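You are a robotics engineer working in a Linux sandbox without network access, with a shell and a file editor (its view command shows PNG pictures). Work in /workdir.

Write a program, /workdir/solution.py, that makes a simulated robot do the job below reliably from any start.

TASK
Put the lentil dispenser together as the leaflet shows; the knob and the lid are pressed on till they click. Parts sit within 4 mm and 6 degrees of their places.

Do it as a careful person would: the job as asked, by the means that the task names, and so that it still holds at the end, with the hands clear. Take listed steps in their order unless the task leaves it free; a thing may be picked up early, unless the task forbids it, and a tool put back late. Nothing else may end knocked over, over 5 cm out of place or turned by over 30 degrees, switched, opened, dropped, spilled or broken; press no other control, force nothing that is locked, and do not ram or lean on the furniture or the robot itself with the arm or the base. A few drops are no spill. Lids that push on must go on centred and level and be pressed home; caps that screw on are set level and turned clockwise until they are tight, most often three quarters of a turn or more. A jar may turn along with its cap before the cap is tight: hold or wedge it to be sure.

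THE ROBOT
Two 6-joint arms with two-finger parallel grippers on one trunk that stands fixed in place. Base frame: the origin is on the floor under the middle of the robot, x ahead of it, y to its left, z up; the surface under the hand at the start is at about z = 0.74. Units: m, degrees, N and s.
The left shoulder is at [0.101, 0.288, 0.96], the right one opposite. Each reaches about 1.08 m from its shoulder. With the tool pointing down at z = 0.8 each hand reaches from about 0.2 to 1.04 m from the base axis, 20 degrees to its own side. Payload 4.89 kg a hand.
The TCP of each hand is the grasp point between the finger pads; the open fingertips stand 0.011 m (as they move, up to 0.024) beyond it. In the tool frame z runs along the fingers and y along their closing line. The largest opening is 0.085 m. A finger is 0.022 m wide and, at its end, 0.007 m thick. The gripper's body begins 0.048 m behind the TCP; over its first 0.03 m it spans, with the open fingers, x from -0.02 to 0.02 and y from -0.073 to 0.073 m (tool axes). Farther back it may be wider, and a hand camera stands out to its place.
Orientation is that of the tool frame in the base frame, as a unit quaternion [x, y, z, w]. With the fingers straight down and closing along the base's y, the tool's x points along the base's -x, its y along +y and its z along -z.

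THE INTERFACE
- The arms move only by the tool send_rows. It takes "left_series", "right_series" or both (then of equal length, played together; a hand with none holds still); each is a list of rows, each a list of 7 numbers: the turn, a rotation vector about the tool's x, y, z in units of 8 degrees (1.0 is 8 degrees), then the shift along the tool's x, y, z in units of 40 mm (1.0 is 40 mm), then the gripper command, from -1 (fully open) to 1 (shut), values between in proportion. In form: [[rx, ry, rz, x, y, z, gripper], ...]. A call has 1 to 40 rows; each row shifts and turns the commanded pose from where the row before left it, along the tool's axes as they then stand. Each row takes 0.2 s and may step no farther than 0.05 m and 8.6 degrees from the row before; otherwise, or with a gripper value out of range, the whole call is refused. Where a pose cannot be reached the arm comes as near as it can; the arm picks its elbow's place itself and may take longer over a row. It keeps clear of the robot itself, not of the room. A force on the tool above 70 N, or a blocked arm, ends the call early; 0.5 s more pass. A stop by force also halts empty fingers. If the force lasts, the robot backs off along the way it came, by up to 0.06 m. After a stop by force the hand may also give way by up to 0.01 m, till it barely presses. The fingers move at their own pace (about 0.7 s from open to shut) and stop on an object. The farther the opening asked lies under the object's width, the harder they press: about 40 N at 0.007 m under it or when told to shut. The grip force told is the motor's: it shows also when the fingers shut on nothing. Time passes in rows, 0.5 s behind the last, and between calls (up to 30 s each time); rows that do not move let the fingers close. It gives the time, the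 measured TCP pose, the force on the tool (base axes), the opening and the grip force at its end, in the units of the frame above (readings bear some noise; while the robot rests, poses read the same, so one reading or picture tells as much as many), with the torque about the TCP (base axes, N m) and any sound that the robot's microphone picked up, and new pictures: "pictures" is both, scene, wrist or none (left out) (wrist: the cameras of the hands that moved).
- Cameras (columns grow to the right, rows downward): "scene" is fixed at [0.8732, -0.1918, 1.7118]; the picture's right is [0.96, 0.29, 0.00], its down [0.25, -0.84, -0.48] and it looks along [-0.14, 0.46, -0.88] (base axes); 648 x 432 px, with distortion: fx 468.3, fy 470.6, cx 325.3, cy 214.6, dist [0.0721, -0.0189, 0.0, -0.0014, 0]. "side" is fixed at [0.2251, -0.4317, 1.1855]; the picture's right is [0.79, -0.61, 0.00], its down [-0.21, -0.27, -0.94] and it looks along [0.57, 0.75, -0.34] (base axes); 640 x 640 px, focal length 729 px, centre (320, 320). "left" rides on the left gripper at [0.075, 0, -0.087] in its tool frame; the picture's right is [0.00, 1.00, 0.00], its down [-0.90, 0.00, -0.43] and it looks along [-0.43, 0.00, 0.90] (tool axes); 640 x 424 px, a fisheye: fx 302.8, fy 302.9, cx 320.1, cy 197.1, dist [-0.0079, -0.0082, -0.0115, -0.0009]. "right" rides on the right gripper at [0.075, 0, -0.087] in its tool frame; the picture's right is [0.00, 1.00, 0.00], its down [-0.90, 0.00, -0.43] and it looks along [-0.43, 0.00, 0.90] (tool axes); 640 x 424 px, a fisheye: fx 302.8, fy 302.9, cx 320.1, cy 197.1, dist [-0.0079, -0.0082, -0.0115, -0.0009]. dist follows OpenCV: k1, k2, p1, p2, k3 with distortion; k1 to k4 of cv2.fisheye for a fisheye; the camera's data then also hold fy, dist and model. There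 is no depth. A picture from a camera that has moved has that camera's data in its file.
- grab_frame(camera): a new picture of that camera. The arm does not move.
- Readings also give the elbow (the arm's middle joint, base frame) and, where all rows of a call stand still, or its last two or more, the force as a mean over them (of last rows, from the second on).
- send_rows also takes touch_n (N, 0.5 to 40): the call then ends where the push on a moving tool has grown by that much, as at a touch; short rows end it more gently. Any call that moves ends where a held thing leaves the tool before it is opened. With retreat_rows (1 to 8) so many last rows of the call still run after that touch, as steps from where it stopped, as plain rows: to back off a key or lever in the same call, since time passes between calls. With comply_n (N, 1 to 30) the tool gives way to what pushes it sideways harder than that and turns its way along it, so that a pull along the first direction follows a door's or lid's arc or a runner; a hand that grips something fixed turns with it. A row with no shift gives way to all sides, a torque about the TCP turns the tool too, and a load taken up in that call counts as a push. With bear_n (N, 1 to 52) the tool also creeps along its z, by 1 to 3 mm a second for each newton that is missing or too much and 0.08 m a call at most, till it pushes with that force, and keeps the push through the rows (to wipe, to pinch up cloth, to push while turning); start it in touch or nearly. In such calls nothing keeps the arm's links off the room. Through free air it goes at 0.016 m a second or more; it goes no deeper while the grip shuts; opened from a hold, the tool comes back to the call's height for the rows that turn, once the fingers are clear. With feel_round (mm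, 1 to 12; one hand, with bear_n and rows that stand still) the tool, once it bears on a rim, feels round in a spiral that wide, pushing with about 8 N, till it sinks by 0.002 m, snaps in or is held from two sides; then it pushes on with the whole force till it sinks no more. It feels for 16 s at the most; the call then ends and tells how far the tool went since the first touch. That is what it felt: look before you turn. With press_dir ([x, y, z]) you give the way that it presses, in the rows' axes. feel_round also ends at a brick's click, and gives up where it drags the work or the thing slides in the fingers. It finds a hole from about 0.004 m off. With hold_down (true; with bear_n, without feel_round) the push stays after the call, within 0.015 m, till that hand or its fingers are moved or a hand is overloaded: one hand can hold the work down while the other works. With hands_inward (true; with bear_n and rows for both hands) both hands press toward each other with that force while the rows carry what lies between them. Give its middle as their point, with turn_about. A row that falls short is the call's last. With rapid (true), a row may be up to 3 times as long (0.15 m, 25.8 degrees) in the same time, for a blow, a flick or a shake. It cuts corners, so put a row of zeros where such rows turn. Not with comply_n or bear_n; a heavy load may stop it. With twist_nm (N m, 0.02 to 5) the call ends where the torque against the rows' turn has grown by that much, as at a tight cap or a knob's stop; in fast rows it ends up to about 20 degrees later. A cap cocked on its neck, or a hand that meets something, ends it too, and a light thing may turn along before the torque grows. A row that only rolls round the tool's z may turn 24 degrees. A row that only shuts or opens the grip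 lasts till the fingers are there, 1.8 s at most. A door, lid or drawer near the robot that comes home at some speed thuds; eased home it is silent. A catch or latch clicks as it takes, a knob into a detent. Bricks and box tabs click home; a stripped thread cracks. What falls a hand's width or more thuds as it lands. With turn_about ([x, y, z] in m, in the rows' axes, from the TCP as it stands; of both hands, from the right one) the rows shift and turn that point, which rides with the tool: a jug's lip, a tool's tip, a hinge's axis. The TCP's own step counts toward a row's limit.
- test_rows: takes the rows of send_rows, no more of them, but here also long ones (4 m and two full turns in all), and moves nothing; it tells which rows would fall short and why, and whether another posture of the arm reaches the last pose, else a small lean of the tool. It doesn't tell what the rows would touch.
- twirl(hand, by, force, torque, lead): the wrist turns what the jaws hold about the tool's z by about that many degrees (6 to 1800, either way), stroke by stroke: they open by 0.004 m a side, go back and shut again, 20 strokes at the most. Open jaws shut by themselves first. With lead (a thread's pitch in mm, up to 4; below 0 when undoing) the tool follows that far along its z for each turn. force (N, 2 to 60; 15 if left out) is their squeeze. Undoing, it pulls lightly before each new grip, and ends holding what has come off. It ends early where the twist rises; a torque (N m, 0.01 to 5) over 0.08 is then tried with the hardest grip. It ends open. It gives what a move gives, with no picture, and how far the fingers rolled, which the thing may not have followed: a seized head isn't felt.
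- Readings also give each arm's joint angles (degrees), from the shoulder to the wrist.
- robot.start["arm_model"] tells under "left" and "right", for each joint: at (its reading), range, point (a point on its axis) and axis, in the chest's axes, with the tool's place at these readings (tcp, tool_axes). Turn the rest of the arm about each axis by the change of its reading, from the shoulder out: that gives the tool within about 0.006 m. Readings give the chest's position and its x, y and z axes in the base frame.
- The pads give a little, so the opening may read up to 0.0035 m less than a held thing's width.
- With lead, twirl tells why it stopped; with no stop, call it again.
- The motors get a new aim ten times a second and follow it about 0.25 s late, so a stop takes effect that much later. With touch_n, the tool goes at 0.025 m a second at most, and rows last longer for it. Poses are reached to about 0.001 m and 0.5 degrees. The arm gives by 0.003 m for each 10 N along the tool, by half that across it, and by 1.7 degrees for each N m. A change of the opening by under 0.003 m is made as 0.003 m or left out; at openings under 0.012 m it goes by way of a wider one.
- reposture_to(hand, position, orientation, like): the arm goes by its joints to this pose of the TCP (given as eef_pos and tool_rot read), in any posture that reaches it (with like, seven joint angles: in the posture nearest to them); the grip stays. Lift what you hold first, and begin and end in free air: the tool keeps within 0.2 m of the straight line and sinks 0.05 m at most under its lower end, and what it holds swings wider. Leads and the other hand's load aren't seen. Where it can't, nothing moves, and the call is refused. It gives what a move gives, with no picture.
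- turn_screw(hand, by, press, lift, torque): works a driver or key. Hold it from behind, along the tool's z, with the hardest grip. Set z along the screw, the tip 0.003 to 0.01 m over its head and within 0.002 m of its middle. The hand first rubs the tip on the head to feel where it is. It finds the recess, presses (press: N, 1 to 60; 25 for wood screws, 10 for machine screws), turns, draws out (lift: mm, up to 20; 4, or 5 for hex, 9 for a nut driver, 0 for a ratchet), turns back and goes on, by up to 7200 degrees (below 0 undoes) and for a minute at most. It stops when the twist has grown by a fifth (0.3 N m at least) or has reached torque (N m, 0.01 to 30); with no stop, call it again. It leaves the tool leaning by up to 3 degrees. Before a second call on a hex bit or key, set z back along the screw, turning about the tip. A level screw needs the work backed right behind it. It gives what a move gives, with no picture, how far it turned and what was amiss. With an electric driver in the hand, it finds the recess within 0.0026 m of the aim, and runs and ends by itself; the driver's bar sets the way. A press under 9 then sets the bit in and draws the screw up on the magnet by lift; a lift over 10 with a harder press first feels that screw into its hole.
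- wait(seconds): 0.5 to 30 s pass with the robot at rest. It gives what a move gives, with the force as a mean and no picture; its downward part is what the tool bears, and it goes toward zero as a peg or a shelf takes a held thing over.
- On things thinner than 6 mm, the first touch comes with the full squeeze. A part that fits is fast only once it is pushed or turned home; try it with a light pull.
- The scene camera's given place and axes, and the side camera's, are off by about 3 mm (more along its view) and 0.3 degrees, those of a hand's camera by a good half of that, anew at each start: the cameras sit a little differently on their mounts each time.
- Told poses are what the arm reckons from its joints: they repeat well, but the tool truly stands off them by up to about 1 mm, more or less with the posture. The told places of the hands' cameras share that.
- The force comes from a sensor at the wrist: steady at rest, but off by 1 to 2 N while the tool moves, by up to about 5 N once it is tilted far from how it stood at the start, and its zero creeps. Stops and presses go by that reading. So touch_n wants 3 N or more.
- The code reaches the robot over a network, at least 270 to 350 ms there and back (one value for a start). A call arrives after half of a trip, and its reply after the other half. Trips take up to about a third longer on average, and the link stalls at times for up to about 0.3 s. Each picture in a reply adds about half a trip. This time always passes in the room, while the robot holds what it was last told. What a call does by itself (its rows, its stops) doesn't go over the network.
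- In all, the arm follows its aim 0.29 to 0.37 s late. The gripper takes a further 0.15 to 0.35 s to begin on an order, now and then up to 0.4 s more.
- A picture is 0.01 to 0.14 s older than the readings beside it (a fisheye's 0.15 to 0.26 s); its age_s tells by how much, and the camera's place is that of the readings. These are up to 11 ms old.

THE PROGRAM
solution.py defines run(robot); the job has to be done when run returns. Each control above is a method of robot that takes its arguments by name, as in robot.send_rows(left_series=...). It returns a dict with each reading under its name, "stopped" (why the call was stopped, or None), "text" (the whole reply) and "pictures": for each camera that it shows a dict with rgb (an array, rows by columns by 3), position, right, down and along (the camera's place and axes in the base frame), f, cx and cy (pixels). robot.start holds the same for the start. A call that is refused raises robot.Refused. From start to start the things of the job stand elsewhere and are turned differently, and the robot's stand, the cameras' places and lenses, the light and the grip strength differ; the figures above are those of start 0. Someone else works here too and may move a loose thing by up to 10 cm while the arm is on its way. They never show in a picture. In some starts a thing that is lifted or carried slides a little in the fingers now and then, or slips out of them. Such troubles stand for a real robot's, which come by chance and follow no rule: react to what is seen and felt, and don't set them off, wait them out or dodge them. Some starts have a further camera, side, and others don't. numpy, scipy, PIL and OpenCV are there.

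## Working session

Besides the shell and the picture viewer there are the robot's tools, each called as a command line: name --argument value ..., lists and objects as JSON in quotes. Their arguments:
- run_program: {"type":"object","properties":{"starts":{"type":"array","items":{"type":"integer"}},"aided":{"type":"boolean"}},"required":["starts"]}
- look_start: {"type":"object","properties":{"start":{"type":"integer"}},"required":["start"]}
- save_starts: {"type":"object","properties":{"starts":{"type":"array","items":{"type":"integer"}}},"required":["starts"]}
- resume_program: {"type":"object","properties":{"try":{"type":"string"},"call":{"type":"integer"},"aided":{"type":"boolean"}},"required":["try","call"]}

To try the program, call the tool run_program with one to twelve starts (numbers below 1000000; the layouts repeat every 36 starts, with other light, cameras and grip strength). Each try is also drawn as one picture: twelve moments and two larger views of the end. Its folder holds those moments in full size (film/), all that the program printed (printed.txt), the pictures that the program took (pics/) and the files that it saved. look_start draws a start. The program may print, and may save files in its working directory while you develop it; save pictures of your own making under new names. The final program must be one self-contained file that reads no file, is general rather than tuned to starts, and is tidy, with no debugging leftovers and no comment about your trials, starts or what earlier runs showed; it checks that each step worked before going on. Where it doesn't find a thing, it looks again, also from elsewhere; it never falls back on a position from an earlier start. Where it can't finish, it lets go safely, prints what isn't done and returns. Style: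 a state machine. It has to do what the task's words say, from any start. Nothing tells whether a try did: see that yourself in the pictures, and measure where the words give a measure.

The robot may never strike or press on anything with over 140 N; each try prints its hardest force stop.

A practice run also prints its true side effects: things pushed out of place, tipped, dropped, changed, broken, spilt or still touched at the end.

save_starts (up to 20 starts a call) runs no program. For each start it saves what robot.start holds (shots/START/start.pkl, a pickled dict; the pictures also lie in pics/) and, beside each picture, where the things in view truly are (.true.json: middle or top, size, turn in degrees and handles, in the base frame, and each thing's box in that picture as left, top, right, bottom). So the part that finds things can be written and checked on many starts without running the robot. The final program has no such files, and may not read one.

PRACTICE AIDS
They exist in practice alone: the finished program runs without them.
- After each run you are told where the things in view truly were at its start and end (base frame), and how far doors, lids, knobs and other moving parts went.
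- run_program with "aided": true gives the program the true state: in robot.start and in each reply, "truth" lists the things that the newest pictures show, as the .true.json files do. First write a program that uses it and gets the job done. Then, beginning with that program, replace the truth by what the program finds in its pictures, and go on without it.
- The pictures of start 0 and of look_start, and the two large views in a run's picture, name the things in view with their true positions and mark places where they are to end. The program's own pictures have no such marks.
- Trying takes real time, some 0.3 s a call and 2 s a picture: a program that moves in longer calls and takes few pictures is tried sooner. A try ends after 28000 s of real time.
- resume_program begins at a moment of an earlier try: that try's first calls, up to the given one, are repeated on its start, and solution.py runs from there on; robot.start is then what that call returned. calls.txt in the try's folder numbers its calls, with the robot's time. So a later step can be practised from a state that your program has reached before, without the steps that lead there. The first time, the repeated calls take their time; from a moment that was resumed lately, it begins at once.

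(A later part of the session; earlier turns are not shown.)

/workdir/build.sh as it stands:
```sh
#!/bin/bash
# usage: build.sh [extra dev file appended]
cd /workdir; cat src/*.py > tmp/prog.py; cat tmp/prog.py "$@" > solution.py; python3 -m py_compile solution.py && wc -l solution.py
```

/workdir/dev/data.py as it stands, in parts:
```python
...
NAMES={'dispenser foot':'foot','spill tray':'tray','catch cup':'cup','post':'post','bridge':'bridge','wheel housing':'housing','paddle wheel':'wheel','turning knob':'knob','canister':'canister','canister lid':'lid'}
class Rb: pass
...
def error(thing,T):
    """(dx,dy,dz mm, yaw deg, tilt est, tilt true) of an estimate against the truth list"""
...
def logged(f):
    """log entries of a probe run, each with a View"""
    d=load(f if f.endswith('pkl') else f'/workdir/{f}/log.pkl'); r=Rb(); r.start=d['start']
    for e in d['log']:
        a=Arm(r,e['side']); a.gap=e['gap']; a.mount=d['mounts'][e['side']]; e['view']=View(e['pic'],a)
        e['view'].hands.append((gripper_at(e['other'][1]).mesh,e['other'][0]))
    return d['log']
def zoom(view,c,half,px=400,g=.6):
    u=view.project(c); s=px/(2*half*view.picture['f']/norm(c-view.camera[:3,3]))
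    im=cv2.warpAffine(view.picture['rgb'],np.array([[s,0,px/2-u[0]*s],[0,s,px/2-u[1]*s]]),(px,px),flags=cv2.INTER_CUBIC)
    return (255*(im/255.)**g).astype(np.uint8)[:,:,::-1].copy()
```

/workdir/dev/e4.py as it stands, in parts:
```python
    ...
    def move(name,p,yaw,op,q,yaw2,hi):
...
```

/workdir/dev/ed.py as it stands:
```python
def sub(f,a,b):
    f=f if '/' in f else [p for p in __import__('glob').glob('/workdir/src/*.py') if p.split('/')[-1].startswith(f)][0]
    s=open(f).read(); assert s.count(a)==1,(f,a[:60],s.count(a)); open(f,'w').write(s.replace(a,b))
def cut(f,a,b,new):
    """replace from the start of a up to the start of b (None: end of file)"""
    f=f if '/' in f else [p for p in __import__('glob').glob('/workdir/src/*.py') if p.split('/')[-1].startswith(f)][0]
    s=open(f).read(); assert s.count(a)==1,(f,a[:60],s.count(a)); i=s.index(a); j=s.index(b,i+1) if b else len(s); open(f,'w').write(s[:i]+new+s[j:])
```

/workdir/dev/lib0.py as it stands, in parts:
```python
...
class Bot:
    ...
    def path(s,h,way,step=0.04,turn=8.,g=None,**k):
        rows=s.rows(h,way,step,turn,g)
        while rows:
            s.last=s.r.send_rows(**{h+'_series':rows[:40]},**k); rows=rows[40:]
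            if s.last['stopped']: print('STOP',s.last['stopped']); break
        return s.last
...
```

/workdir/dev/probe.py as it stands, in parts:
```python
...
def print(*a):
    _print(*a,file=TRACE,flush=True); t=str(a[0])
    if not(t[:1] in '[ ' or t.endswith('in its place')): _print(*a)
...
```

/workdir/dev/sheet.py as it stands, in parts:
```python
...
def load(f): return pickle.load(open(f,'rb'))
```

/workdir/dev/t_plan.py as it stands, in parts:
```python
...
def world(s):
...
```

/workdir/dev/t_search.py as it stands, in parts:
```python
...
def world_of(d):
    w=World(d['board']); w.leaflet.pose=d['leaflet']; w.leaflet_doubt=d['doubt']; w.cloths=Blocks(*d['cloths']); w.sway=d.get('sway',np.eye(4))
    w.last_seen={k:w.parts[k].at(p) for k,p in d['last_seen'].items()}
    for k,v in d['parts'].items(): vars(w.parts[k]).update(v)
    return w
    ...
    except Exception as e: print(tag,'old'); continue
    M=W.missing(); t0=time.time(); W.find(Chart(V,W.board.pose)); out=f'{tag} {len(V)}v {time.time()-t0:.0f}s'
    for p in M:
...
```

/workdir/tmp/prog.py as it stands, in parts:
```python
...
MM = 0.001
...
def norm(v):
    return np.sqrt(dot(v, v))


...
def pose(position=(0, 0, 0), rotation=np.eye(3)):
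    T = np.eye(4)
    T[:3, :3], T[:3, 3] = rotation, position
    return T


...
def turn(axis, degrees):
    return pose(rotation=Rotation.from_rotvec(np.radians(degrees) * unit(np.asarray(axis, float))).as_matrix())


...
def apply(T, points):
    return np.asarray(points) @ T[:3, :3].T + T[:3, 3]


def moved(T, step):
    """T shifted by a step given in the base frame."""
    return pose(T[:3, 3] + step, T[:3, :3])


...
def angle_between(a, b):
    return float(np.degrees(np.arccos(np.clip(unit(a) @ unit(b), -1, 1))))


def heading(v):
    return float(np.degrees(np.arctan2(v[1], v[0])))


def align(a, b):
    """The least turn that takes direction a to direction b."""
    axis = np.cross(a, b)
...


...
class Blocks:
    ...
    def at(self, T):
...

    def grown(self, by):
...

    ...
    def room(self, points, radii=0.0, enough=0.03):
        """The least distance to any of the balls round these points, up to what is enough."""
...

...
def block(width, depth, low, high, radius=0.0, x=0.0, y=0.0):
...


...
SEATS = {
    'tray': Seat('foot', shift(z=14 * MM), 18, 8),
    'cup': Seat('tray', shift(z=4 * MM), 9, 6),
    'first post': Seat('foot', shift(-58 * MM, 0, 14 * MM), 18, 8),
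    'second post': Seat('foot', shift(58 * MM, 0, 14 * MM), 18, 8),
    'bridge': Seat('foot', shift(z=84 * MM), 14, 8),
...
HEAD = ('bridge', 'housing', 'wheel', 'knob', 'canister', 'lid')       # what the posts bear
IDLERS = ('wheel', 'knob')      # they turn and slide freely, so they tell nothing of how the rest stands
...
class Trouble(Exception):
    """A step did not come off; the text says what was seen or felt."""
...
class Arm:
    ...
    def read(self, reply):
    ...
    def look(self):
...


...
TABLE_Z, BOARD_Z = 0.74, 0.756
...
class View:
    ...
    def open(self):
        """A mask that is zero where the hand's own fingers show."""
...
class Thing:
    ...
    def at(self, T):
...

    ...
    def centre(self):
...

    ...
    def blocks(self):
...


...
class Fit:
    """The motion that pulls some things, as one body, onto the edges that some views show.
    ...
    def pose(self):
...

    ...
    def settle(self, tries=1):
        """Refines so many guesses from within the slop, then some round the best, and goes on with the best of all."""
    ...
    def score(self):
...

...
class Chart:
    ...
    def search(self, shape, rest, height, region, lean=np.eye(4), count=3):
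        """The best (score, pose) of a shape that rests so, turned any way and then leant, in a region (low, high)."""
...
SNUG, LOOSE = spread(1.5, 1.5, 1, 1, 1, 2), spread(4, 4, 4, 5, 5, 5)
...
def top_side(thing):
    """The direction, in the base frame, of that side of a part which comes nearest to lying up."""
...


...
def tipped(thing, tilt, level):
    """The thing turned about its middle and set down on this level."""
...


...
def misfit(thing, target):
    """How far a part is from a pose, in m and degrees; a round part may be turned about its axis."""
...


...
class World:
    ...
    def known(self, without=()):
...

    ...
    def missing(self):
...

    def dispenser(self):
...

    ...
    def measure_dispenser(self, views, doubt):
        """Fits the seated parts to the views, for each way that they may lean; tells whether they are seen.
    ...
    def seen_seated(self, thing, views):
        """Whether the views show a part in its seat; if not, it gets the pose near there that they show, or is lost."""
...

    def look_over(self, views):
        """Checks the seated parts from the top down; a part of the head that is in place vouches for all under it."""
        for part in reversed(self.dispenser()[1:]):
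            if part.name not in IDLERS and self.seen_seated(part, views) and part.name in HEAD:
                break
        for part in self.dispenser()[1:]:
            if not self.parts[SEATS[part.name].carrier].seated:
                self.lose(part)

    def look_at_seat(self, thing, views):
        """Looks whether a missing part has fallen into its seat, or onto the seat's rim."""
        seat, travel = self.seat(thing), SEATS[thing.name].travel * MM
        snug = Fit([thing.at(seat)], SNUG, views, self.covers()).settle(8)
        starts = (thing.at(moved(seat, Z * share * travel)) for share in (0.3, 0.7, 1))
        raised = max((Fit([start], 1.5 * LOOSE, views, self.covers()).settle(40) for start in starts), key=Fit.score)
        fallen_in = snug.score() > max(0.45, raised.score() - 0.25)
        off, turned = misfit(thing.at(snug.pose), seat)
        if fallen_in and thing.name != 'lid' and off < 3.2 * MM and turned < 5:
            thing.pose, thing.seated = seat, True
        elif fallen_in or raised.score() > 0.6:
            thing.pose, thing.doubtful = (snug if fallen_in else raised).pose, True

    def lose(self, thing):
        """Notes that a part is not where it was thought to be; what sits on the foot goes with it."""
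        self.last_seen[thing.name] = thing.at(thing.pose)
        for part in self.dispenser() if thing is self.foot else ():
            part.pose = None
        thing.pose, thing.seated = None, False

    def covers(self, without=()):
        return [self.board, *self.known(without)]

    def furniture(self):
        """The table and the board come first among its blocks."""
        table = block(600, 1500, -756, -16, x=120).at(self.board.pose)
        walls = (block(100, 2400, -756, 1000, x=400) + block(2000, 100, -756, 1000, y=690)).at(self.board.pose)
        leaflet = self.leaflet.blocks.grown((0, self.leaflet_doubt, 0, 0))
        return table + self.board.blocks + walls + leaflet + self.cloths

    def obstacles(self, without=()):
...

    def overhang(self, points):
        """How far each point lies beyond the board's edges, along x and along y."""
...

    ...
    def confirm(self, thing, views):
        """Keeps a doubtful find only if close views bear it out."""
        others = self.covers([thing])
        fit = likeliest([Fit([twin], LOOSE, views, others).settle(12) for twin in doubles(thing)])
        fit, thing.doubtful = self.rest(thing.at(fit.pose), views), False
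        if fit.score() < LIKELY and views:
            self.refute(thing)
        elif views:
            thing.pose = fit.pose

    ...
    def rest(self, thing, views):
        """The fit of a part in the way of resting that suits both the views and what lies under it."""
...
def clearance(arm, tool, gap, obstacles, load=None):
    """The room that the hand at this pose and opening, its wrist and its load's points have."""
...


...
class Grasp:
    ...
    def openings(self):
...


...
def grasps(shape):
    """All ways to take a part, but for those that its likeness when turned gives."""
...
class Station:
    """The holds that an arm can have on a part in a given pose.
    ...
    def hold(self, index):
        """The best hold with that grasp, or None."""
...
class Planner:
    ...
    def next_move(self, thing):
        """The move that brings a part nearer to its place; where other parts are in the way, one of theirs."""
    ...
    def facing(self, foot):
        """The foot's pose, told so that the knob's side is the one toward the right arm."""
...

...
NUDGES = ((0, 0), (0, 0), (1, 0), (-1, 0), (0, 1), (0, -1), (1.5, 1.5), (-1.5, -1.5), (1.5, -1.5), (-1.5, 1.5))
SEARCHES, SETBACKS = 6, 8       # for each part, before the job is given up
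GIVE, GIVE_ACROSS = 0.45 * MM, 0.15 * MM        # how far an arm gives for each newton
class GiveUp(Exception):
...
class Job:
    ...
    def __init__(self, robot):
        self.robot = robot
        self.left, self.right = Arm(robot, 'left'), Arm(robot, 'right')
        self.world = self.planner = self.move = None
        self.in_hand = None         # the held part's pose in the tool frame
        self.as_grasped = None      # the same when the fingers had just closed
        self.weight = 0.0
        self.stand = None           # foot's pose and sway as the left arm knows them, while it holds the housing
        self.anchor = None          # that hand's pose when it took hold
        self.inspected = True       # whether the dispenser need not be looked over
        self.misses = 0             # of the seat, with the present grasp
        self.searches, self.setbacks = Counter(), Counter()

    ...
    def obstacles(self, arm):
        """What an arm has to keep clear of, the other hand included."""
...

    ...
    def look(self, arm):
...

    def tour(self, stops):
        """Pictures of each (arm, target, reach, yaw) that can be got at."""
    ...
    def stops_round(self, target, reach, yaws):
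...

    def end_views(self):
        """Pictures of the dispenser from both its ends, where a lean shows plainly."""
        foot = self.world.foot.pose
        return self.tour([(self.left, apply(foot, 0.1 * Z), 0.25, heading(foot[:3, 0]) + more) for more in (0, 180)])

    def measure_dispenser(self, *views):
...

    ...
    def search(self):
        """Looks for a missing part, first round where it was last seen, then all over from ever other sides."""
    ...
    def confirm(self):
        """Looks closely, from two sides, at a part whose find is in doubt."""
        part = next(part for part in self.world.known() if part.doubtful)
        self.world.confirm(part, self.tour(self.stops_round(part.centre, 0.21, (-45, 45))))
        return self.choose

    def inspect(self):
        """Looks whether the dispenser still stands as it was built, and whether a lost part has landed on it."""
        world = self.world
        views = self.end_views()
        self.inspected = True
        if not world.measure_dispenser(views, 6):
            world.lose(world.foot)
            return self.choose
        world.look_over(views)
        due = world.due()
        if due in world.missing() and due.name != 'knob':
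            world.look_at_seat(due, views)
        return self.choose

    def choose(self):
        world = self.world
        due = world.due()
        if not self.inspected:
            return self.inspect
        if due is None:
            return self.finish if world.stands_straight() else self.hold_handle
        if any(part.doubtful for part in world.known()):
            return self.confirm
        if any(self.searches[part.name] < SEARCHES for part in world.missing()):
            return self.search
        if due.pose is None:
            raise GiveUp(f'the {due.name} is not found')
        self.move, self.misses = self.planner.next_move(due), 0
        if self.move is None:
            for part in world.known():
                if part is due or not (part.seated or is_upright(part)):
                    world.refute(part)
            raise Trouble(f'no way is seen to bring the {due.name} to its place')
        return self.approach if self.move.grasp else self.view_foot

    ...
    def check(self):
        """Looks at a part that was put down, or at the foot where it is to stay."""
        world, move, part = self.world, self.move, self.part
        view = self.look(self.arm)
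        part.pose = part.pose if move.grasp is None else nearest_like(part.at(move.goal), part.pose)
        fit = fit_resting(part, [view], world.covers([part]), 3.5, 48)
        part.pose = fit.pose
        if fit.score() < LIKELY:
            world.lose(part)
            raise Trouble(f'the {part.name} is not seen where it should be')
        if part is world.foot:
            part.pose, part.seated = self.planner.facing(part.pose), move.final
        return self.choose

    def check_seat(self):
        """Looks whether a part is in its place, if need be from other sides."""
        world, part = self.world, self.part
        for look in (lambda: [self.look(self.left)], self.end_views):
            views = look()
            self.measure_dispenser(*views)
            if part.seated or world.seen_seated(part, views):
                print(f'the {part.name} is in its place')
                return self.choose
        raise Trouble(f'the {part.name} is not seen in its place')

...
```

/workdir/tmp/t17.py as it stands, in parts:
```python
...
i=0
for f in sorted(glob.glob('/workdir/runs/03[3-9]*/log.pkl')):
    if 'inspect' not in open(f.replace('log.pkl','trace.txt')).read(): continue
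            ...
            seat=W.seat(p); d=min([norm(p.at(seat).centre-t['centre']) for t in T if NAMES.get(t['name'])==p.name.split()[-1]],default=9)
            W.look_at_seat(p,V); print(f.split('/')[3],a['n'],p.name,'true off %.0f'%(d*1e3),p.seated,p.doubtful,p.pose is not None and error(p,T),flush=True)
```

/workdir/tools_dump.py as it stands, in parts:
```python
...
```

View /workdir/tmp/v.png

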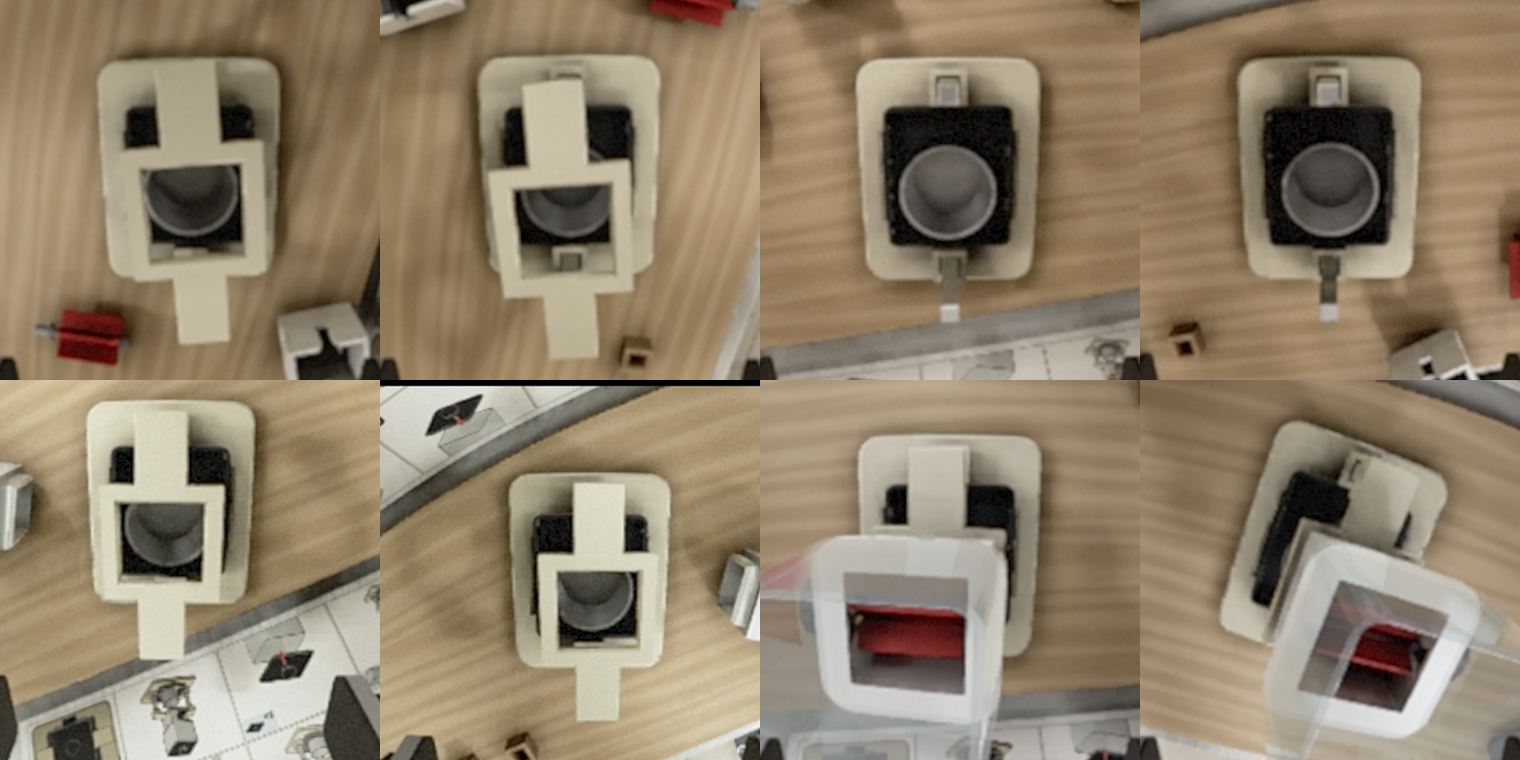

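```bash
cd /workdir; cp -r src tmp/src_ctx_e; cat dev/ed.py; cat dev/drop3.py; sed -n '/^class Seat/,/^class Gripper/p' src/b_shapes.py; grep -n "inspect" runs/038_start154/trace.txt runs/038_start155/trace.txt | cut -c1-200; grep -v "hardest\|left_eef\|^   call\|press " runs/038_start152/trace.txt | tail -22 | cut -c1-200
```

```text
def sub(f,a,b):
    f=f if '/' in f else [p for p in __import__('glob').glob('/workdir/src/*.py') if p.split('/')[-1].startswith(f)][0]
    s=open(f).read(); assert s.count(a)==1,(f,a[:60],s.count(a)); open(f,'w').write(s.replace(a,b))
def cut(f,a,b,new):
    """replace from the start of a up to the start of b (None: end of file)"""
    f=f if '/' in f else [p for p in __import__('glob').glob('/workdir/src/*.py') if p.split('/')[-1].startswith(f)][0]
    s=open(f).read(); assert s.count(a)==1,(f,a[:60],s.count(a)); i=s.index(a); j=s.index(b,i+1) if b else len(s); open(f,'w').write(s[:i]+new+s[j:])

# practice only: opens the fingers on the way with chosen parts, to try the recovery
_send_rows=Spy.send_rows
_DROPS=[['cup','bridge','lid'],['first post','wheel','canister'],['tray','housing','lid'],['second post','canister'],['bridge','wheel'],['tray','housing','canister']]
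_travel=Job.travel
def travel(s,arm,goal):
    if not hasattr(s,'drops'):
        k=int(s.robot.start['pictures']['scene']['rgb'].sum()); s.rng=np.random.default_rng(k); s.drops=list(_DROPS[int(__import__('os').environ.get('X',k))%6]); print('drops',s.drops)
    if s.in_hand is not None and arm is s.arm and s.move.name in s.drops and s.move.final and s.state=='carry':
        s.drops.remove(s.move.name)
        legs=route(arm,arm.aim,goal,arm.gap,s.obstacles(arm),apply(s.in_hand,s.part.shape.points))
        P=[T for a,b,l in legs for T in glide(a,b,.03,l)]; k=len(P)-int(s.rng.integers(0,4))
        arm.follow(P[:k]); print('DROP',s.move.name,'from',(arm.tool@s.in_hand)[:3,3].round(3)*1e3); arm.set_gap(arm.gap+.012); arm.follow([moved(arm.aim,.03*Z)]*2); arm.set_gap(0)
        raise Trouble('the part left the fingers')
    _travel(s,arm,goal)
Job.travel=travel
class Seat:
    """Where a part belongs: on which part, how it lies there, and the way that it goes in."""
    carrier: str
    place: np.ndarray           # its pose in the carrier's frame
    travel: float               # how far it sinks in, in mm
    leeway: float               # how far short it may seem, in mm, and yet be past the rim
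    way: tuple = (0, 0, -1)     # in the carrier's frame


# In the leaflet's order. The knob's side is -y; it is aimed a little high, since the axle can lift but not sink.
SEATS = {
    'tray': Seat('foot', shift(z=14 * MM), 18, 8),
    'cup': Seat('tray', shift(z=4 * MM), 9, 6),
    'first post': Seat('foot', shift(-58 * MM, 0, 14 * MM), 18, 8),
    'second post': Seat('foot', shift(58 * MM, 0, 14 * MM), 18, 8),
    'bridge': Seat('foot', shift(z=84 * MM), 14, 8),
    'housing': Seat('bridge', shift(z=8 * MM), 12, 8),
    'wheel': Seat('housing', shift(0, -6.2 * MM, 39 * MM) @ turn(X, 90), 44, 8),
    'knob': Seat('housing', shift(0, -30.5 * MM, 40.2 * MM) @ turn(X, 90), 14, 5.5, (0, 1, 0)),
    'canister': Seat('housing', shift(z=54 * MM), 8, 5.5),
    'lid': Seat('canister', shift(z=70 * MM), 6, 4),
}

HEAD = ('bridge', 'housing', 'wheel', 'knob', 'canister', 'lid')       # what the posts bear
IDLERS = ('wheel', 'knob')      # they turn and slide freely, so they tell nothing of how the rest stands
STRAIGHT, SLUMPED = (0, 0), (-3.5, -10.5)       # leans of posts and head; slumped, all play in the sockets is used up
LEANS = (STRAIGHT, SLUMPED, (-3, -3), (0, -6.5), (3.5, 3.5))            # in which they can come to rest


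def leaning(posts, head):
    """The head's motion in the foot's frame when, by the play in the sockets, the posts and it lean back so far."""
    return shift(z=14 * MM) @ turn(X, -posts) @ shift(z=84 * MM) @ turn(X, posts - head) @ shift(z=-98 * MM)


OPEN = 85 * MM


def finger_swing(gap):
    """The angle of the parallel links that carry a finger."""
    return np.degrees(np.arcsin((gap / MM / 2 - 5) / 57.15))


def tip_reach(gap):
    """How far the fingertips stand beyond the TCP: they swing forward as they close."""
    return (57.15 * np.cos(np.radians(finger_swing(gap))) - 32.1) * MM


@dataclass
class Gripper:
runs/038_start154/trace.txt:20:[89 t199] inspect 68 27 29 30 26 
runs/038_start154/trace.txt:62:[236 t489] inspect 0 0 0 84 64 0 0 31 31  cpu7
runs/038_start155/trace.txt:29:[119 t236] inspect 62 70 61 55 41 33 28 firs[ 0.6  0.3 -2.4] y-95 t0
runs/038_start155/trace.txt:56:[217 t427] inspect 30 40 42 38 52 55 57 49 53 whee[ 0.1  0.9 -0.5] y-6 t90 cpu9
runs/038_start155/trace.txt:72:[292 t596] inspect 25 24 30 45 47 20 25 23 24  cpu9
[181 t368] approach 66 brid[ 0.7 -1.4  0.1] y-90 t8
grasp: the bridge is not between the fingers
[187 t378] grasp 16  gap85.3 w1.0
[197 t395] search missing [] doubt ['bridge'] 0.13 cpu7
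[201 t412] confirm missing [] doubt [] 0.08
choose: no way is seen to bring the bridge to its place
[223 t461] search missing [] doubt ['bridge'] 0.09 cpu9
[227 t478] confirm missing [] doubt [] 0.09
choose: no way is seen to bring the bridge to its place
[249 t525] search missing [] doubt ['bridge'] 0.12 cpu9
[254 t546] confirm missing ['bridge'] doubt [] 0.17
[273 t588] search missing [] doubt ['bridge'] 0.13 cpu10
[277 t606] confirm missing [] doubt [] 0.13
choose: no way is seen to bring the bridge to its place
[299 t653] search missing [] doubt ['bridge'] 0.10 cpu8
[304 t672] confirm missing ['bridge'] doubt [] 0.17
[323 t715] search missing [] doubt ['bridge'] 0.09 cpu9
[327 t732] confirm missing [] doubt [] 0.12
choose: no way is seen to bring the bridge to its place
choose: the bridge is not found
Not done: the bridge, the housing, the wheel, the knob, the canister, the lid.
real s 865 rows/pics [605.  99.] cpu 111 setbacks {'first post': 1, 'bridge': 1, 'search': 5}
```

```bash
cd /workdir; cat > tmp/t20.py <<'E'
import sys; sys.path[:0]=['/workdir/dev']
from t_search import *
np.set_printoptions(suppress=True,precision=3)
f='/workdir/runs/038_start152/log.pkl'; d=load(f); S=d['snaps']; L=logged(f)
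a=[s for s in S if s['state']=='choose' and s['n']==201][0]; W=world_of(a); p=W.parts['bridge']
T={}
for e in L:
    for t in e['truth']:
        if t['name']=='bridge' and e['n']>187: T[tuple(t['centre'])]=t
print(T.values()); print(p.pose,p.centre,W.leaflet.pose[:3,3],W.board.pose[:3,3])
r=Rb(); r.start=d['start']; A=[Arm(r,s) for s in('left','right')]
st=Station(A[0],p,W.obstacles([p])); print(np.isfinite(st.costs).sum(),[(i,round(h.cost,1)) for i in range(len(st.grasps)) for h in [st.hold(i)] if h])
for i,k in zip(*np.nonzero(np.isfinite(st.costs))):
    t=st.tools[i,k]; g=st.grasps[i]; O=W.obstacles([p])
    print(i,k,round(st.costs[i,k],1),round(g.width*1e3),t[:3,3],t[:3,2],round(clearance(A[0],t,g.width,O)*1e3,1),round(clearance(A[0],t,g.openings[-1],O)*1e3,1))
E2=[e for e in L if 187<e['n']<=201]; print([e['n'] for e in E2])
ims=[zoom(e['view'],p.centre,.2,380) for e in E2][:4]
cv2.imwrite('/workdir/tmp/v.png',np.hstack(ims))
E
python3 tmp/t20.py | head -50; grep -n "'bridge'" src/b_shapes.py; sed -n '/^def bridge/,/^def /p' src/b_shapes.py
```

```text
dict_values([{'name': 'bridge', 'centre': [1.051, 0.672, 0.751], 'size': [0.14, 0.063, 0.02], 'yaw': -80.0, 'tilt': 3, 'foot_top_z': [0.739, 0.762]}])
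[[-0.173 -0.983  0.052  1.051]
 [ 0.985 -0.173  0.014  0.671]
 [-0.005  0.054  0.999  0.741]
 [ 0.     0.     0.     1.   ]] [1.051 0.671 0.751] [1.048 0.279 0.745] [0.874 0.318 0.756]
21 []
132 0 18.9 63 [1.011 0.664 0.76 ] [ 0.983  0.173 -0.054] -131.8 -131.8
134 0 18.9 63 [1.007 0.663 0.76 ] [ 0.983  0.173 -0.054] -131.5 -131.5
136 0 18.9 63 [1.004 0.663 0.761] [ 0.983  0.173 -0.054] -131.4 -131.4
138 0 12.9 63 [1.011 0.664 0.763] [ 0.937  0.163 -0.31 ] -68.4 -68.4
140 0 12.9 63 [1.008 0.663 0.764] [ 0.937  0.163 -0.31 ] -69.7 -69.7
142 0 12.9 63 [1.005 0.663 0.765] [ 0.937  0.163 -0.31 ] -70.6 -70.6
144 0 8.1 63 [1.013 0.664 0.766] [ 0.826  0.143 -0.546] -20.1 -20.1
146 0 8.1 63 [1.009 0.664 0.768] [ 0.826  0.143 -0.546] -17.9 -17.9
148 0 8.1 63 [1.007 0.663 0.77 ] [ 0.826  0.143 -0.546] -16.3 -16.3
150 0 4.4 63 [1.015 0.664 0.768] [ 0.659  0.112 -0.744] -6.4 -3.8
151 0 6.0 63 [1.015 0.664 0.768] [ 0.659  0.112 -0.744] -6.4 -3.8
152 0 4.4 63 [1.012 0.664 0.771] [ 0.659  0.112 -0.744] -4.6 -2.9
153 0 6.0 63 [1.012 0.664 0.771] [ 0.659  0.112 -0.744] -4.6 -2.9
154 0 4.4 63 [1.01  0.664 0.773] [ 0.659  0.112 -0.744] -2.4 -0.7
155 0 6.0 63 [1.01  0.664 0.773] [ 0.659  0.112 -0.744] -2.4 -0.7
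156 0 1.8 63 [1.017 0.665 0.77 ] [ 0.447  0.074 -0.892] -6.4 -3.4
157 0 3.4 63 [1.017 0.665 0.77 ] [ 0.447  0.074 -0.892] -6.4 -3.4
158 0 1.8 63 [1.015 0.665 0.773] [ 0.447  0.074 -0.892] -2.8 -0.8
159 0 3.4 63 [1.015 0.665 0.773] [ 0.447  0.074 -0.892] -2.8 -0.8
160 0 1.8 63 [1.014 0.664 0.776] [ 0.447  0.074 -0.892] -0.1 1.9
161 0 3.4 63 [1.014 0.664 0.776] [ 0.447  0.074 -0.892] -0.1 1.9
[193, 195, 197, 199, 201]
340:    'bridge': Seat('foot', shift(z=84 * MM), 14, 8),
341:    'housing': Seat('bridge', shift(z=8 * MM), 12, 8),
348:HEAD = ('bridge', 'housing', 'wheel', 'knob', 'canister', 'lid')       # what the posts bear
def bridge_shape():
    def outline(z):
        return doubled([(x, y, z) for x, y in ((31.6, -31.6), (31.6, -12.6), (70, -12.6),
                                               (70, 12.6), (31.6, 12.6), (31.6, 31.6))])

    def window(width, z):
        return doubled([(width / 2, y, z) for y in (-width / 2, -12, -11, 11, 12, width / 2)])

    skins = [tube(outline(14), outline(20), window(48, 20), window(45.2, 18.5), window(45.2, 14))]
    for side in (1, -1):
        skins.append(solid(*squares((10.8, 13.9), (10.8, 2.7), (14.6, 0), (22, 0), (22, 14), x=58 * side)))
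    blocks = block(63.3, 63.3, 14, 20) + block(140, 25.2, 14, 20) + pair(block(22, 22, 0, 14, x=58))
    return Shape(Mesh(skins), blocks, 'pale', (Z, -Z), spins(2),
                 (Pinch((0, 0, 17), Y, 63.3, (12, 8, 4)), Pinch((0, 30, 17), X, 63.3, (7, 3, 0), 1.5),
                  Pinch((50, 0, 17), Y, 25.2, (8, 4), 1.5)))


def housing_shape():
```

View /workdir/tmp/v.png

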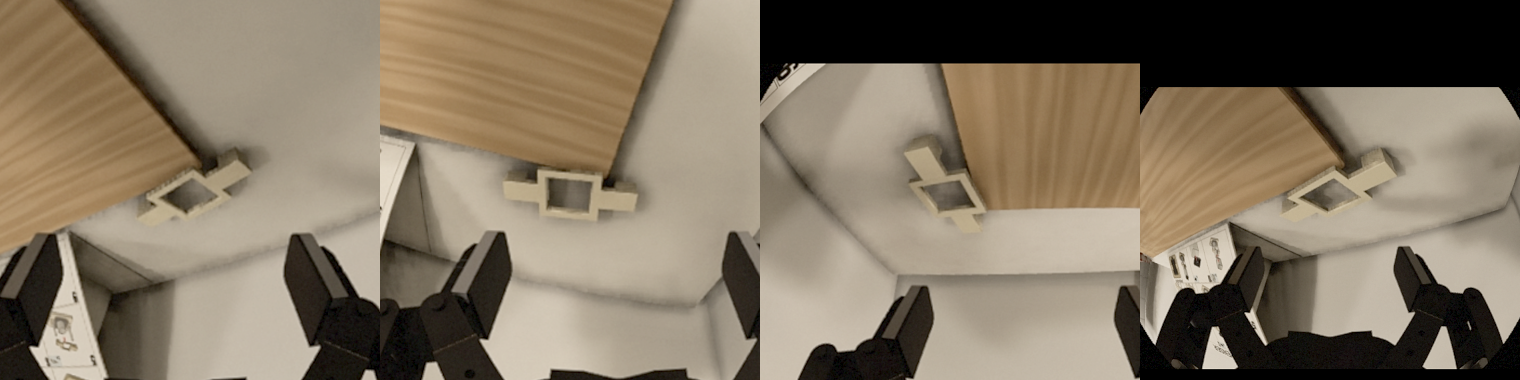

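```bash
cd /workdir; python3 - <<'E'
import sys; sys.path[:0]=['/workdir/dev']
from ed import *
# lever
sub('e',"""        leaflet = self.leaflet.blocks.grown((0, self.leaflet_doubt, 0, 0))
        return table + self.board.blocks + walls + leaflet + self.cloths""",
"""        door_lever = block(170, 90, 235, 295, x=-305, y=600).at(self.board.pose)
        leaflet = self.leaflet.blocks.grown((0, self.leaflet_doubt, 0, 0))
        return table + self.board.blocks + walls + door_lever + leaflet + self.cloths""")
cut('e',"    def look_over(self, views):","    def lose(self, thing):",'''    def look_over(self, views):
        """Checks the parts from the top down; a part of the head that is seen on its seat vouches for all under it."""
        due = self.due()
        if self.look_at_seat(due, views) and due.name in HEAD:
            return
        for part in reversed(self.dispenser()[1:]):
            if part.name not in IDLERS and self.seen_seated(part, views) and part.name in HEAD:
                break
        for part in self.dispenser()[1:]:
            if not self.parts[SEATS[part.name].carrier].seated:
                self.lose(part)
        if self.due() is not due:
            self.look_at_seat(self.due(), views)

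    def look_at_seat(self, thing, views):
        """Whether a missing part is seen to have fallen into its seat, or onto the seat's rim."""
        if thing not in self.missing() or thing.name == 'knob':
            return False
        seat, travel = self.seat(thing), SEATS[thing.name].travel * MM
        snug = Fit([thing.at(seat)], SNUG, views, self.covers()).settle(8)
        starts = (thing.at(moved(seat, Z * share * travel)) for share in (0.3, 0.7, 1))
        raised = max((Fit([start], 1.5 * LOOSE, views, self.covers()).settle(40) for start in starts), key=Fit.score)
        fallen_in = snug.score() > max(0.45, raised.score() - 0.25)
        off, turned = misfit(thing.at(snug.pose), seat)
        if fallen_in and thing.name != 'lid' and off < 3.2 * MM and turned < 5:
            thing.pose, thing.seated = seat, True
        elif fallen_in or raised.score() > 0.6:
            thing.pose, thing.doubtful = (snug if fallen_in else raised).pose, True
        return thing.pose is not None

''')
sub('g',"SEARCHES, SETBACKS = 6, 8       # for each part, before the job is given up","SEARCHES, SETBACKS, DETOURS = 6, 8, 6       # for each part, before the job is given up")
sub('g',"self.searches, self.setbacks = Counter(), Counter()","self.searches, self.setbacks, self.detours = Counter(), Counter(), Counter()")
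sub('g','''    def end_views(self):
        """Pictures of the dispenser from both its ends, where a lean shows plainly."""
        foot = self.world.foot.pose
        return self.tour([(self.left, apply(foot, 0.1 * Z), 0.25, heading(foot[:3, 0]) + more) for more in (0, 180)])
''','''    def dispenser_views(self):
        """Pictures of it from both ends, where a lean shows plainly, and while it is unfinished from the sides too."""
        foot, yaws = self.world.foot.pose, (0, 90, 180, -90) if self.world.due() else (0, 180)
        return self.tour([(self.left, apply(foot, 0.1 * Z), 0.25, heading(foot[:3, 0]) + yaw) for yaw in yaws])
''')
sub('g',"[self.look(self.left)], self.end_views)","[self.look(self.left)], self.dispenser_views)")
cut('g',"        views = self.end_views()\n","    def choose(self):",'''        views = self.dispenser_views()
        self.inspected = True
        if world.measure_dispenser(views, 6):
            world.look_over(views)
        else:
            world.lose(world.foot)
        return self.choose

''')
sub('g',"""        self.world.confirm(part, self.tour(self.stops_round(part.centre, 0.21, (-45, 45))))""","""        part.doubtful = False
        self.world.confirm(part, self.tour(self.stops_round(part.centre, 0.21, (-45, 45))))""")
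sub('e',"fit, thing.doubtful = self.rest(thing.at(fit.pose), views), False","fit = self.rest(thing.at(fit.pose), views)")
sub('g',"""            raise Trouble(f'no way is seen to bring the {due.name} to its place')
""","""            raise Trouble(f'no way is seen to bring the {due.name} to its place')
""")
sub('g',"""        if part is world.foot:
            part.pose, part.seated = self.planner.facing(part.pose), move.final
""","""        if part is world.foot:
            part.pose, part.seated = self.planner.facing(part.pose), move.final
        self.detours[part.name] += 1
        if self.detours[part.name] > DETOURS:
            raise GiveUp(f'putting the {part.name} down elsewhere does not help')
""")
E
./build.sh; grep -n "end_views" -r src dev | head; cat > tmp/t21.py <<'E'
import sys; sys.path[:0]=['/workdir/dev']
from t_search import *
i=0
for f in sorted(glob.glob('/workdir/runs/03[3-9]*/log.pkl')+glob.glob('/workdir/runs/04*/log.pkl')):
    if '153' in f or not re.search(sys.argv[3],f) or 'inspect' not in open(f.replace('log.pkl','trace.txt')).read(): continue
    i+=1
    if i%int(sys.argv[2])!=int(sys.argv[1]): continue
    S=load(f)['snaps']; L=logged(f); A={}
    for e in L: e['view'].arm=A.setdefault(e['side'],e['view'].arm)
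    for a,b in zip(S,S[1:]):
        E=[e for e in L if a['n']<e['n']<=b['n']]
        if a['state']!='inspect' or not E: continue
        W=world_of(a); W.lean=a['lean']; V=[e['view'] for e in E]; T=E[0]['truth']; due=W.due()
        if due is None: continue
        was=[p.name for p in W.dispenser()]; t0=time.time()
        if not W.measure_dispenser(V,6): print(f.split('/')[3],a['n'],'LOST'); continue
        seat=W.seat(due); d=min([norm(due.at(seat).centre-t['centre']) for t in T if NAMES.get(t['name'])==due.name.split()[-1]],default=9)
        m=due.pose is None; W.look_over(V)
        print(f.split('/')[3],a['n'],len(V),due.name,'miss' if m else 'known','true off %.0f'%(d*1e3),'SEATED' if due.seated else 'doubt' if due.doubtful else '',m and due.pose is not None and error(due,T),W.lean,'unseated',[(n,W.parts[n].pose is not None and error(W.parts[n],T)) for n in was if not W.parts[n].seated],f'{time.time()-t0:.0f}s',flush=True)
E
nproc; for k in 0 1; do OMP_NUM_THREADS=1 python3 tmp/t21.py $k 2 . > tmp/o21_$k.txt 2>&1 & done; wait; cat tmp/o21_?.txt | sort | cut -c1-230
```

```text
2352 solution.py
2
033_start123 281 2 knob miss true off 355  False (0, 0) unseated [] 6s
033_start126 338 2 lid miss true off 260  False (-3.5, -10.5) unseated [] 11s
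035_start111 197 2 bridge miss true off 112  False (0, 0) unseated [] 4s
035_start123 217 2 bridge miss true off 139  False (0, 0) unseated [] 4s
035_start132 59 2 cup miss true off 242  False (0, 0) unseated [] 3s
035_start59 167 2 bridge miss true off 229  False (0, 0) unseated [] 4s
035_start59 346 2 canister miss true off 364  False (-3.5, -10.5) unseated [] 11s
037_start139 139 2 first post miss true off 2 SEATED [ 1.  0. -1. -2.  0.  0.] (0, 0) unseated [] 3s
037_start139 88 2 cup miss true off 169  False (0, 0) unseated [] 3s
037_start140 152 2 second post miss true off 94  False (0, 0) unseated [] 3s
037_start140 41 2 tray miss true off 75  False (0, 0) unseated [] 4s
037_start141 121 2 first post miss true off 74  False (0, 0) unseated [] 3s
037_start141 263 2 wheel miss true off 164  False (0, 0) unseated [] 11s
037_start141 324 2 knob miss true off 299  False (0, 0) unseated [] 7s
037_start142 241 2 housing miss true off 204  False (0, 0) unseated [] 11s
037_start142 288 2 housing known true off 202  False (0, 0) unseated [] 8s
037_start142 69 2 tray miss true off 41  False (0, 0) unseated [] 4s
037_start143 92 2 cup miss true off 1501  False (0, 0) unseated [] 3s
037_start144 134 2 first post miss true off 1 SEATED [ 1. -1.  0.  0.  0.  0.] (0, 0) unseated [] 3s
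037_start145 86 2 first post miss true off 2 SEATED [-2. -1. -1. -0.  0.  0.] (0, 0) unseated [] 3s
037_start146 92 2 cup miss true off 1 SEATED [-0. -1.  1.  0.  0.  0.] (0, 0) unseated [] 3s
037_start147 197 2 housing miss true off 137  False (0, 0) unseated [] 11s
037_start147 72 2 cup miss true off 133  False (0, 0) unseated [] 3s
037_start148 209 2 bridge miss true off 217  False (0, 0) unseated [] 5s
037_start148 322 2 knob miss true off 127  False (0, 0) unseated [] 7s
038_start149 154 2 bridge miss true off 61  False (0, 0) unseated [] 5s
038_start150 153 2 bridge miss true off 87  False (0, 0) unseated [] 5s
038_start150 89 2 cup miss true off 2 SEATED [ 1.  0. -2.  0.  0.  0.] (0, 0) unseated [] 3s
038_start151 172 2 bridge miss true off 14  False (0, 0) unseated [('first post', False), ('second post', False)] 7s
038_start152 143 2 first post miss true off 2 SEATED [-1. -1.  1.  0.  0.  0.] (0, 0) unseated [] 3s
038_start154 232 2 housing miss true off 160  False (-3, -3) unseated [('first post', False), ('second post', False), ('bridge', array([ 2., -1.,  0., -0.,  0.,  3.]))] 11s
038_start154 85 2 tray miss true off 118  False (0, 0) unseated [] 4s
038_start155 115 2 first post miss true off 3 SEATED [ 1.  0. -2. -0.  0.  0.] (0, 0) unseated [] 3s
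038_start155 213 2 wheel miss true off 1 SEATED [ 0.  1. -0.  1. 90. 90.] (0, 0) unseated [] 10s
038_start155 287 2 canister miss true off 4 SEATED [ 2.  3. -2.  1. 10. 10.] (-3.5, -10.5) unseated [] 9s
038_start156 142 2 second post miss true off 2  False (0, 0) unseated [] 2s
```

```bash
cd /workdir; python3 - <<'E'
import sys; sys.path[:0]=['/workdir/dev']
from ed import *
sub('e',"""            if part.name not in IDLERS and self.seen_seated(part, views) and part.name in HEAD:
                break
""","""            if part.name not in IDLERS:
                self.seen_seated(part, views)
                if part.name in HEAD and part.pose is not None:
                    break
""")
E
./build.sh; cat dev/t_plan.py; ls runs | tr '\n' ' ' | cut -c1-2500
```

```text
2354 solution.py
import sys; sys.path[:0]=['/workdir/dev','/workdir']
from data import *
from tools_dump import truth
def world(s):
    T=truth(s); p=[t for t in T if t['name']=='post'][0]['centre']; W=World(shift(p[0]+.075,p[1]-.135,BOARD_Z)); W.leaflet_doubt=.005
    posts=['first post','second post']
    for t in T:
        n=NAMES.get(t['name'])
        if not n: continue
        th=W.parts[posts.pop(0) if n=='post' else n]; P=true_pose(t); c=np.array(t['centre'])
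        if P is None:
            o=W.overhang(c); out=np.eye(3)[o.argmax()]*np.sign(c-W.board.pose[:3,3])
            R=turn(Z,t['yaw'])
            if n=='bridge':
                e=max((R[:3,0],-R[:3,0]),key=lambda e:W.overhang(c+.058*e).max()); R=turn(np.cross(Z,e),8)@R
            elif t['tilt']>=90: R=R@turn(Y,t['tilt'])
            else: R=turn(np.cross(Z,out),t['tilt'])@R
            P=pose(c)@R@pose(-th.shape.mesh.centre)
        th.pose=P
    if s in (0,4): W.leaflet.pose=W.leaflet.pose@shift(y=-.005)
    n=[t for t in T if 'napk' in t['name']]
    if n: W.cloths=block(120,200,0,50,40).at(shift(n[0]['centre'][0]-.005,n[0]['centre'][1]+.015,TABLE_Z)@turn(Z,60))
    r=Rb(); r.start=load(f'/workdir/shots/{s}/start.pkl')
    return W,Arm(r,'left'),Arm(r,'right')
def lean(h): return round(angle_between(h.tool[:3,2],-Z))
if __name__=='__main__':
  for s in map(int,sys.argv[1:]):
    W,L,R=world(s); P=Planner(W,L,R); t0=time.time(); foot=W.parts['foot']
    out=f'{s}'
    for n,th in W.parts.items():
        for k in range(5):
            t0=time.time(); m=P.next_move(th); t0=time.time()-t0
            if m is None: out+=f' {n}:NONE'; th.pose=th.pose if n=='foot' else W.seat(th); break
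            if m.name=='foot': out+=f' foot d{distance(m.goal,foot.pose)*1e3:.0f} a{misfit(foot,m.goal)[1]:.0f} {t0:.0f}s'
            elif not m.final or lean(m.pick)>(35 if n=='knob' else 20) or m.cost>4.5 or t0>5: out+=f' | {m.name[:4]}{"" if m.final else ">"}{m.arm.side[0]} {lean(m.pick)}/{lean(m.put)} c{m.cost:.0f}'+(f' {t0:.0f}s' if t0>3 else '')
            W.parts[m.name].pose=m.goal
            if m.final: break
        th.seated=True
    print(out,flush=True)
003_start26 004_start9 005_start9 006_start24 007_start24 008_start24 009_start24 010_start24 011_start12 012_start0 012_start15 012_start17 012_start26 013_start0 013_start15 013_start17 013_start26 014_start40 014_start44 014_start48 014_start56 014_start57 014_start60 014_start65 014_start71 015_start9 016_start9 017_start1 017_start24 018_start24 019_start24 020_start24 021_start24 022_start24 023_start24 024_start24 025_start1 025_start9 026_start0 026_start15 026_start17 026_start26 027_start26 028_start15 028_start17 028_start26 029_start100 029_start107 029_start76 029_start80 029_start92 029_start93 030_start107 030_start110 030_start111 030_start113 030_start114 030_start115 030_start118 030_start119 030_start120 031_start110 031_start45 031_start49 031_start50 031_start52 031_start54 031_start55 031_start58 031_start59 032_start101 032_start61 032_start63 032_start66 032_start67 032_start68 032_start69 032_start70 032_start84 032_start96 033_start121 033_start122 033_start123 033_start124 033_start125 033_start126 033_start127 033_start128 033_start68 033_start93 034_start129 034_start130 034_start131 034_start132 034_start133 034_start134 034_start135 034_start136 034_start137 034_start138 035_start111 035_start123 035_start130 035_start132 035_start137 035_start58 035_start59 035_start63 035_start66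 035_start70 036_start111 037_start139 037_start140 037_start141 037_start142 037_start143 037_start144 037_start145 037_start146 037_start147 037_start148 038_start149 038_start150 038_start151 038_start152 038_start153 038_start154 038_start155 038_start156 
```

```bash
cd /workdir; cat > dev/t_moved.py <<'E'
"""Monte Carlo: a part is moved by 4-10 cm just before its turn; is there still a plan?  t_moved.py seed reps layouts.."""
import sys; sys.path[:0]=['/workdir/dev','/workdir']
from t_plan import *
np.set_printoptions(suppress=True,precision=0)
def displaced(W,th,rng):
    for _ in range(50):
        a=rng.uniform(0,2*np.pi); d=rng.uniform(.04,.1)*np.array([np.cos(a),np.sin(a),0])
        t=th.at(moved(th.pose,d)); t=tipped(t,turn(Z,rng.uniform(-25,25))@align(top_side(t),Z),BOARD_Z)
        o=W.overhang(t.centre)
        if t.centre[0]<W.board.pose[0,3]-.17: continue
        if o.max()>0:
            out=np.eye(3)[o.argmax()]*np.sign(t.centre-W.board.pose[:3,3])
            for lean in range(0,50,2):
                u=tipped(t,turn(np.cross(Z,out),lean),TABLE_Z)
                if W.board.blocks.room(apply(u.pose,u.shape.points))>-.5*MM: break
            else: continue
            t=u
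        others=sum((x.blocks for x in W.known([th])),W.leaflet.blocks+W.board.blocks[1:]+W.cloths)
        if others.room(apply(t.pose,t.shape.points))>3*MM and others.room(t.blocks.frames[:,:3,3])>0: return t.pose
def chain(W,P,th):
    for k in range(6):
        m=P.next_move(th)
        if m is None: return None
        W.parts[m.name].pose=m.goal
        if m.final: return k+1
if __name__=='__main__':
  for s in map(int,sys.argv[3:]):
    W,L,R=world(s); P=Planner(W,L,R); rng=np.random.default_rng(s+100*int(sys.argv[1])); n=0
    for name,th in W.parts.items():
        keep={k:p.pose for k,p in W.parts.items()}
        for r in range(int(sys.argv[2]) if 'post' not in name else 0):
            T=displaced(W,th,rng)
            if T is None: continue
            th.pose=T; c=th.centre; n+=1; tilt=angle_between(top_side(th),Z); state={k:(p.pose,p.seated) for k,p in W.parts.items()}
            if not chain(W,P,th):
                print(s,name,'NONE',c*1e3,'rel',(c-W.board.pose[:3,3])[:2]*1e3,'tilt %.0f'%tilt,flush=True)
                pickle.dump((s,name,state),open(f'/workdir/tmp/mc/{s}_{name}_{sys.argv[1]}_{r}.pkl','wb'))
            for k,p in keep.items(): W.parts[k].pose=p
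        if not chain(W,P,th): print(s,name,'NOMINAL NONE'); th.pose=W.seat(th)
        th.seated=True
    print(s,'tried',n,flush=True)
E
mkdir -p tmp/mc; cp tmp/prog.py tmp/prog_e1.py; (OMP_NUM_THREADS=1 nohup python3 dev/t_moved.py 0 2 $(seq 0 2 35) > tmp/mc0.txt 2>&1 &) ; (OMP_NUM_THREADS=1 nohup python3 dev/t_moved.py 0 2 $(seq 1 2 35) > tmp/mc1.txt 2>&1 &); sleep 100; cat tmp/mc?.txt; cmp solution.py tmp/prog.py
```

```text
0 tried 18
2 tried 18
4 tried 18
6 tried 18
8 tray NONE [986. 477. 762.] rel [112. 157.] tilt 0
8 tried 18
10 tried 18
12 tried 18
14 tried 18
16 tried 18
18 tried 18
20 tried 18
22 tried 18
24 tried 18
1 knob NONE [938.  75. 750.] rel [ 164. -245.] tilt 0
1 tried 18
3 tried 18
5 tried 18
7 tried 18
9 tried 18
11 tried 18
13 tried 18
15 tried 18
17 bridge NONE [934. 714. 759.] rel [110. 394.] tilt 40
17 tried 18
19 tray NONE [830. 406. 762.] rel [56. 86.] tilt 0
19 tried 18
21 tried 18
23 tried 18
25 tried 18
27 tried 18
```

```bash
cd /workdir; sleep 30; cp solution.py tmp/final_b.py; (OMP_NUM_THREADS=1 nohup python3 dev/t_moved.py 1 10 $(seq 0 35) > tmp/mc2.txt 2>&1 &)
```

```text
(no output)
```

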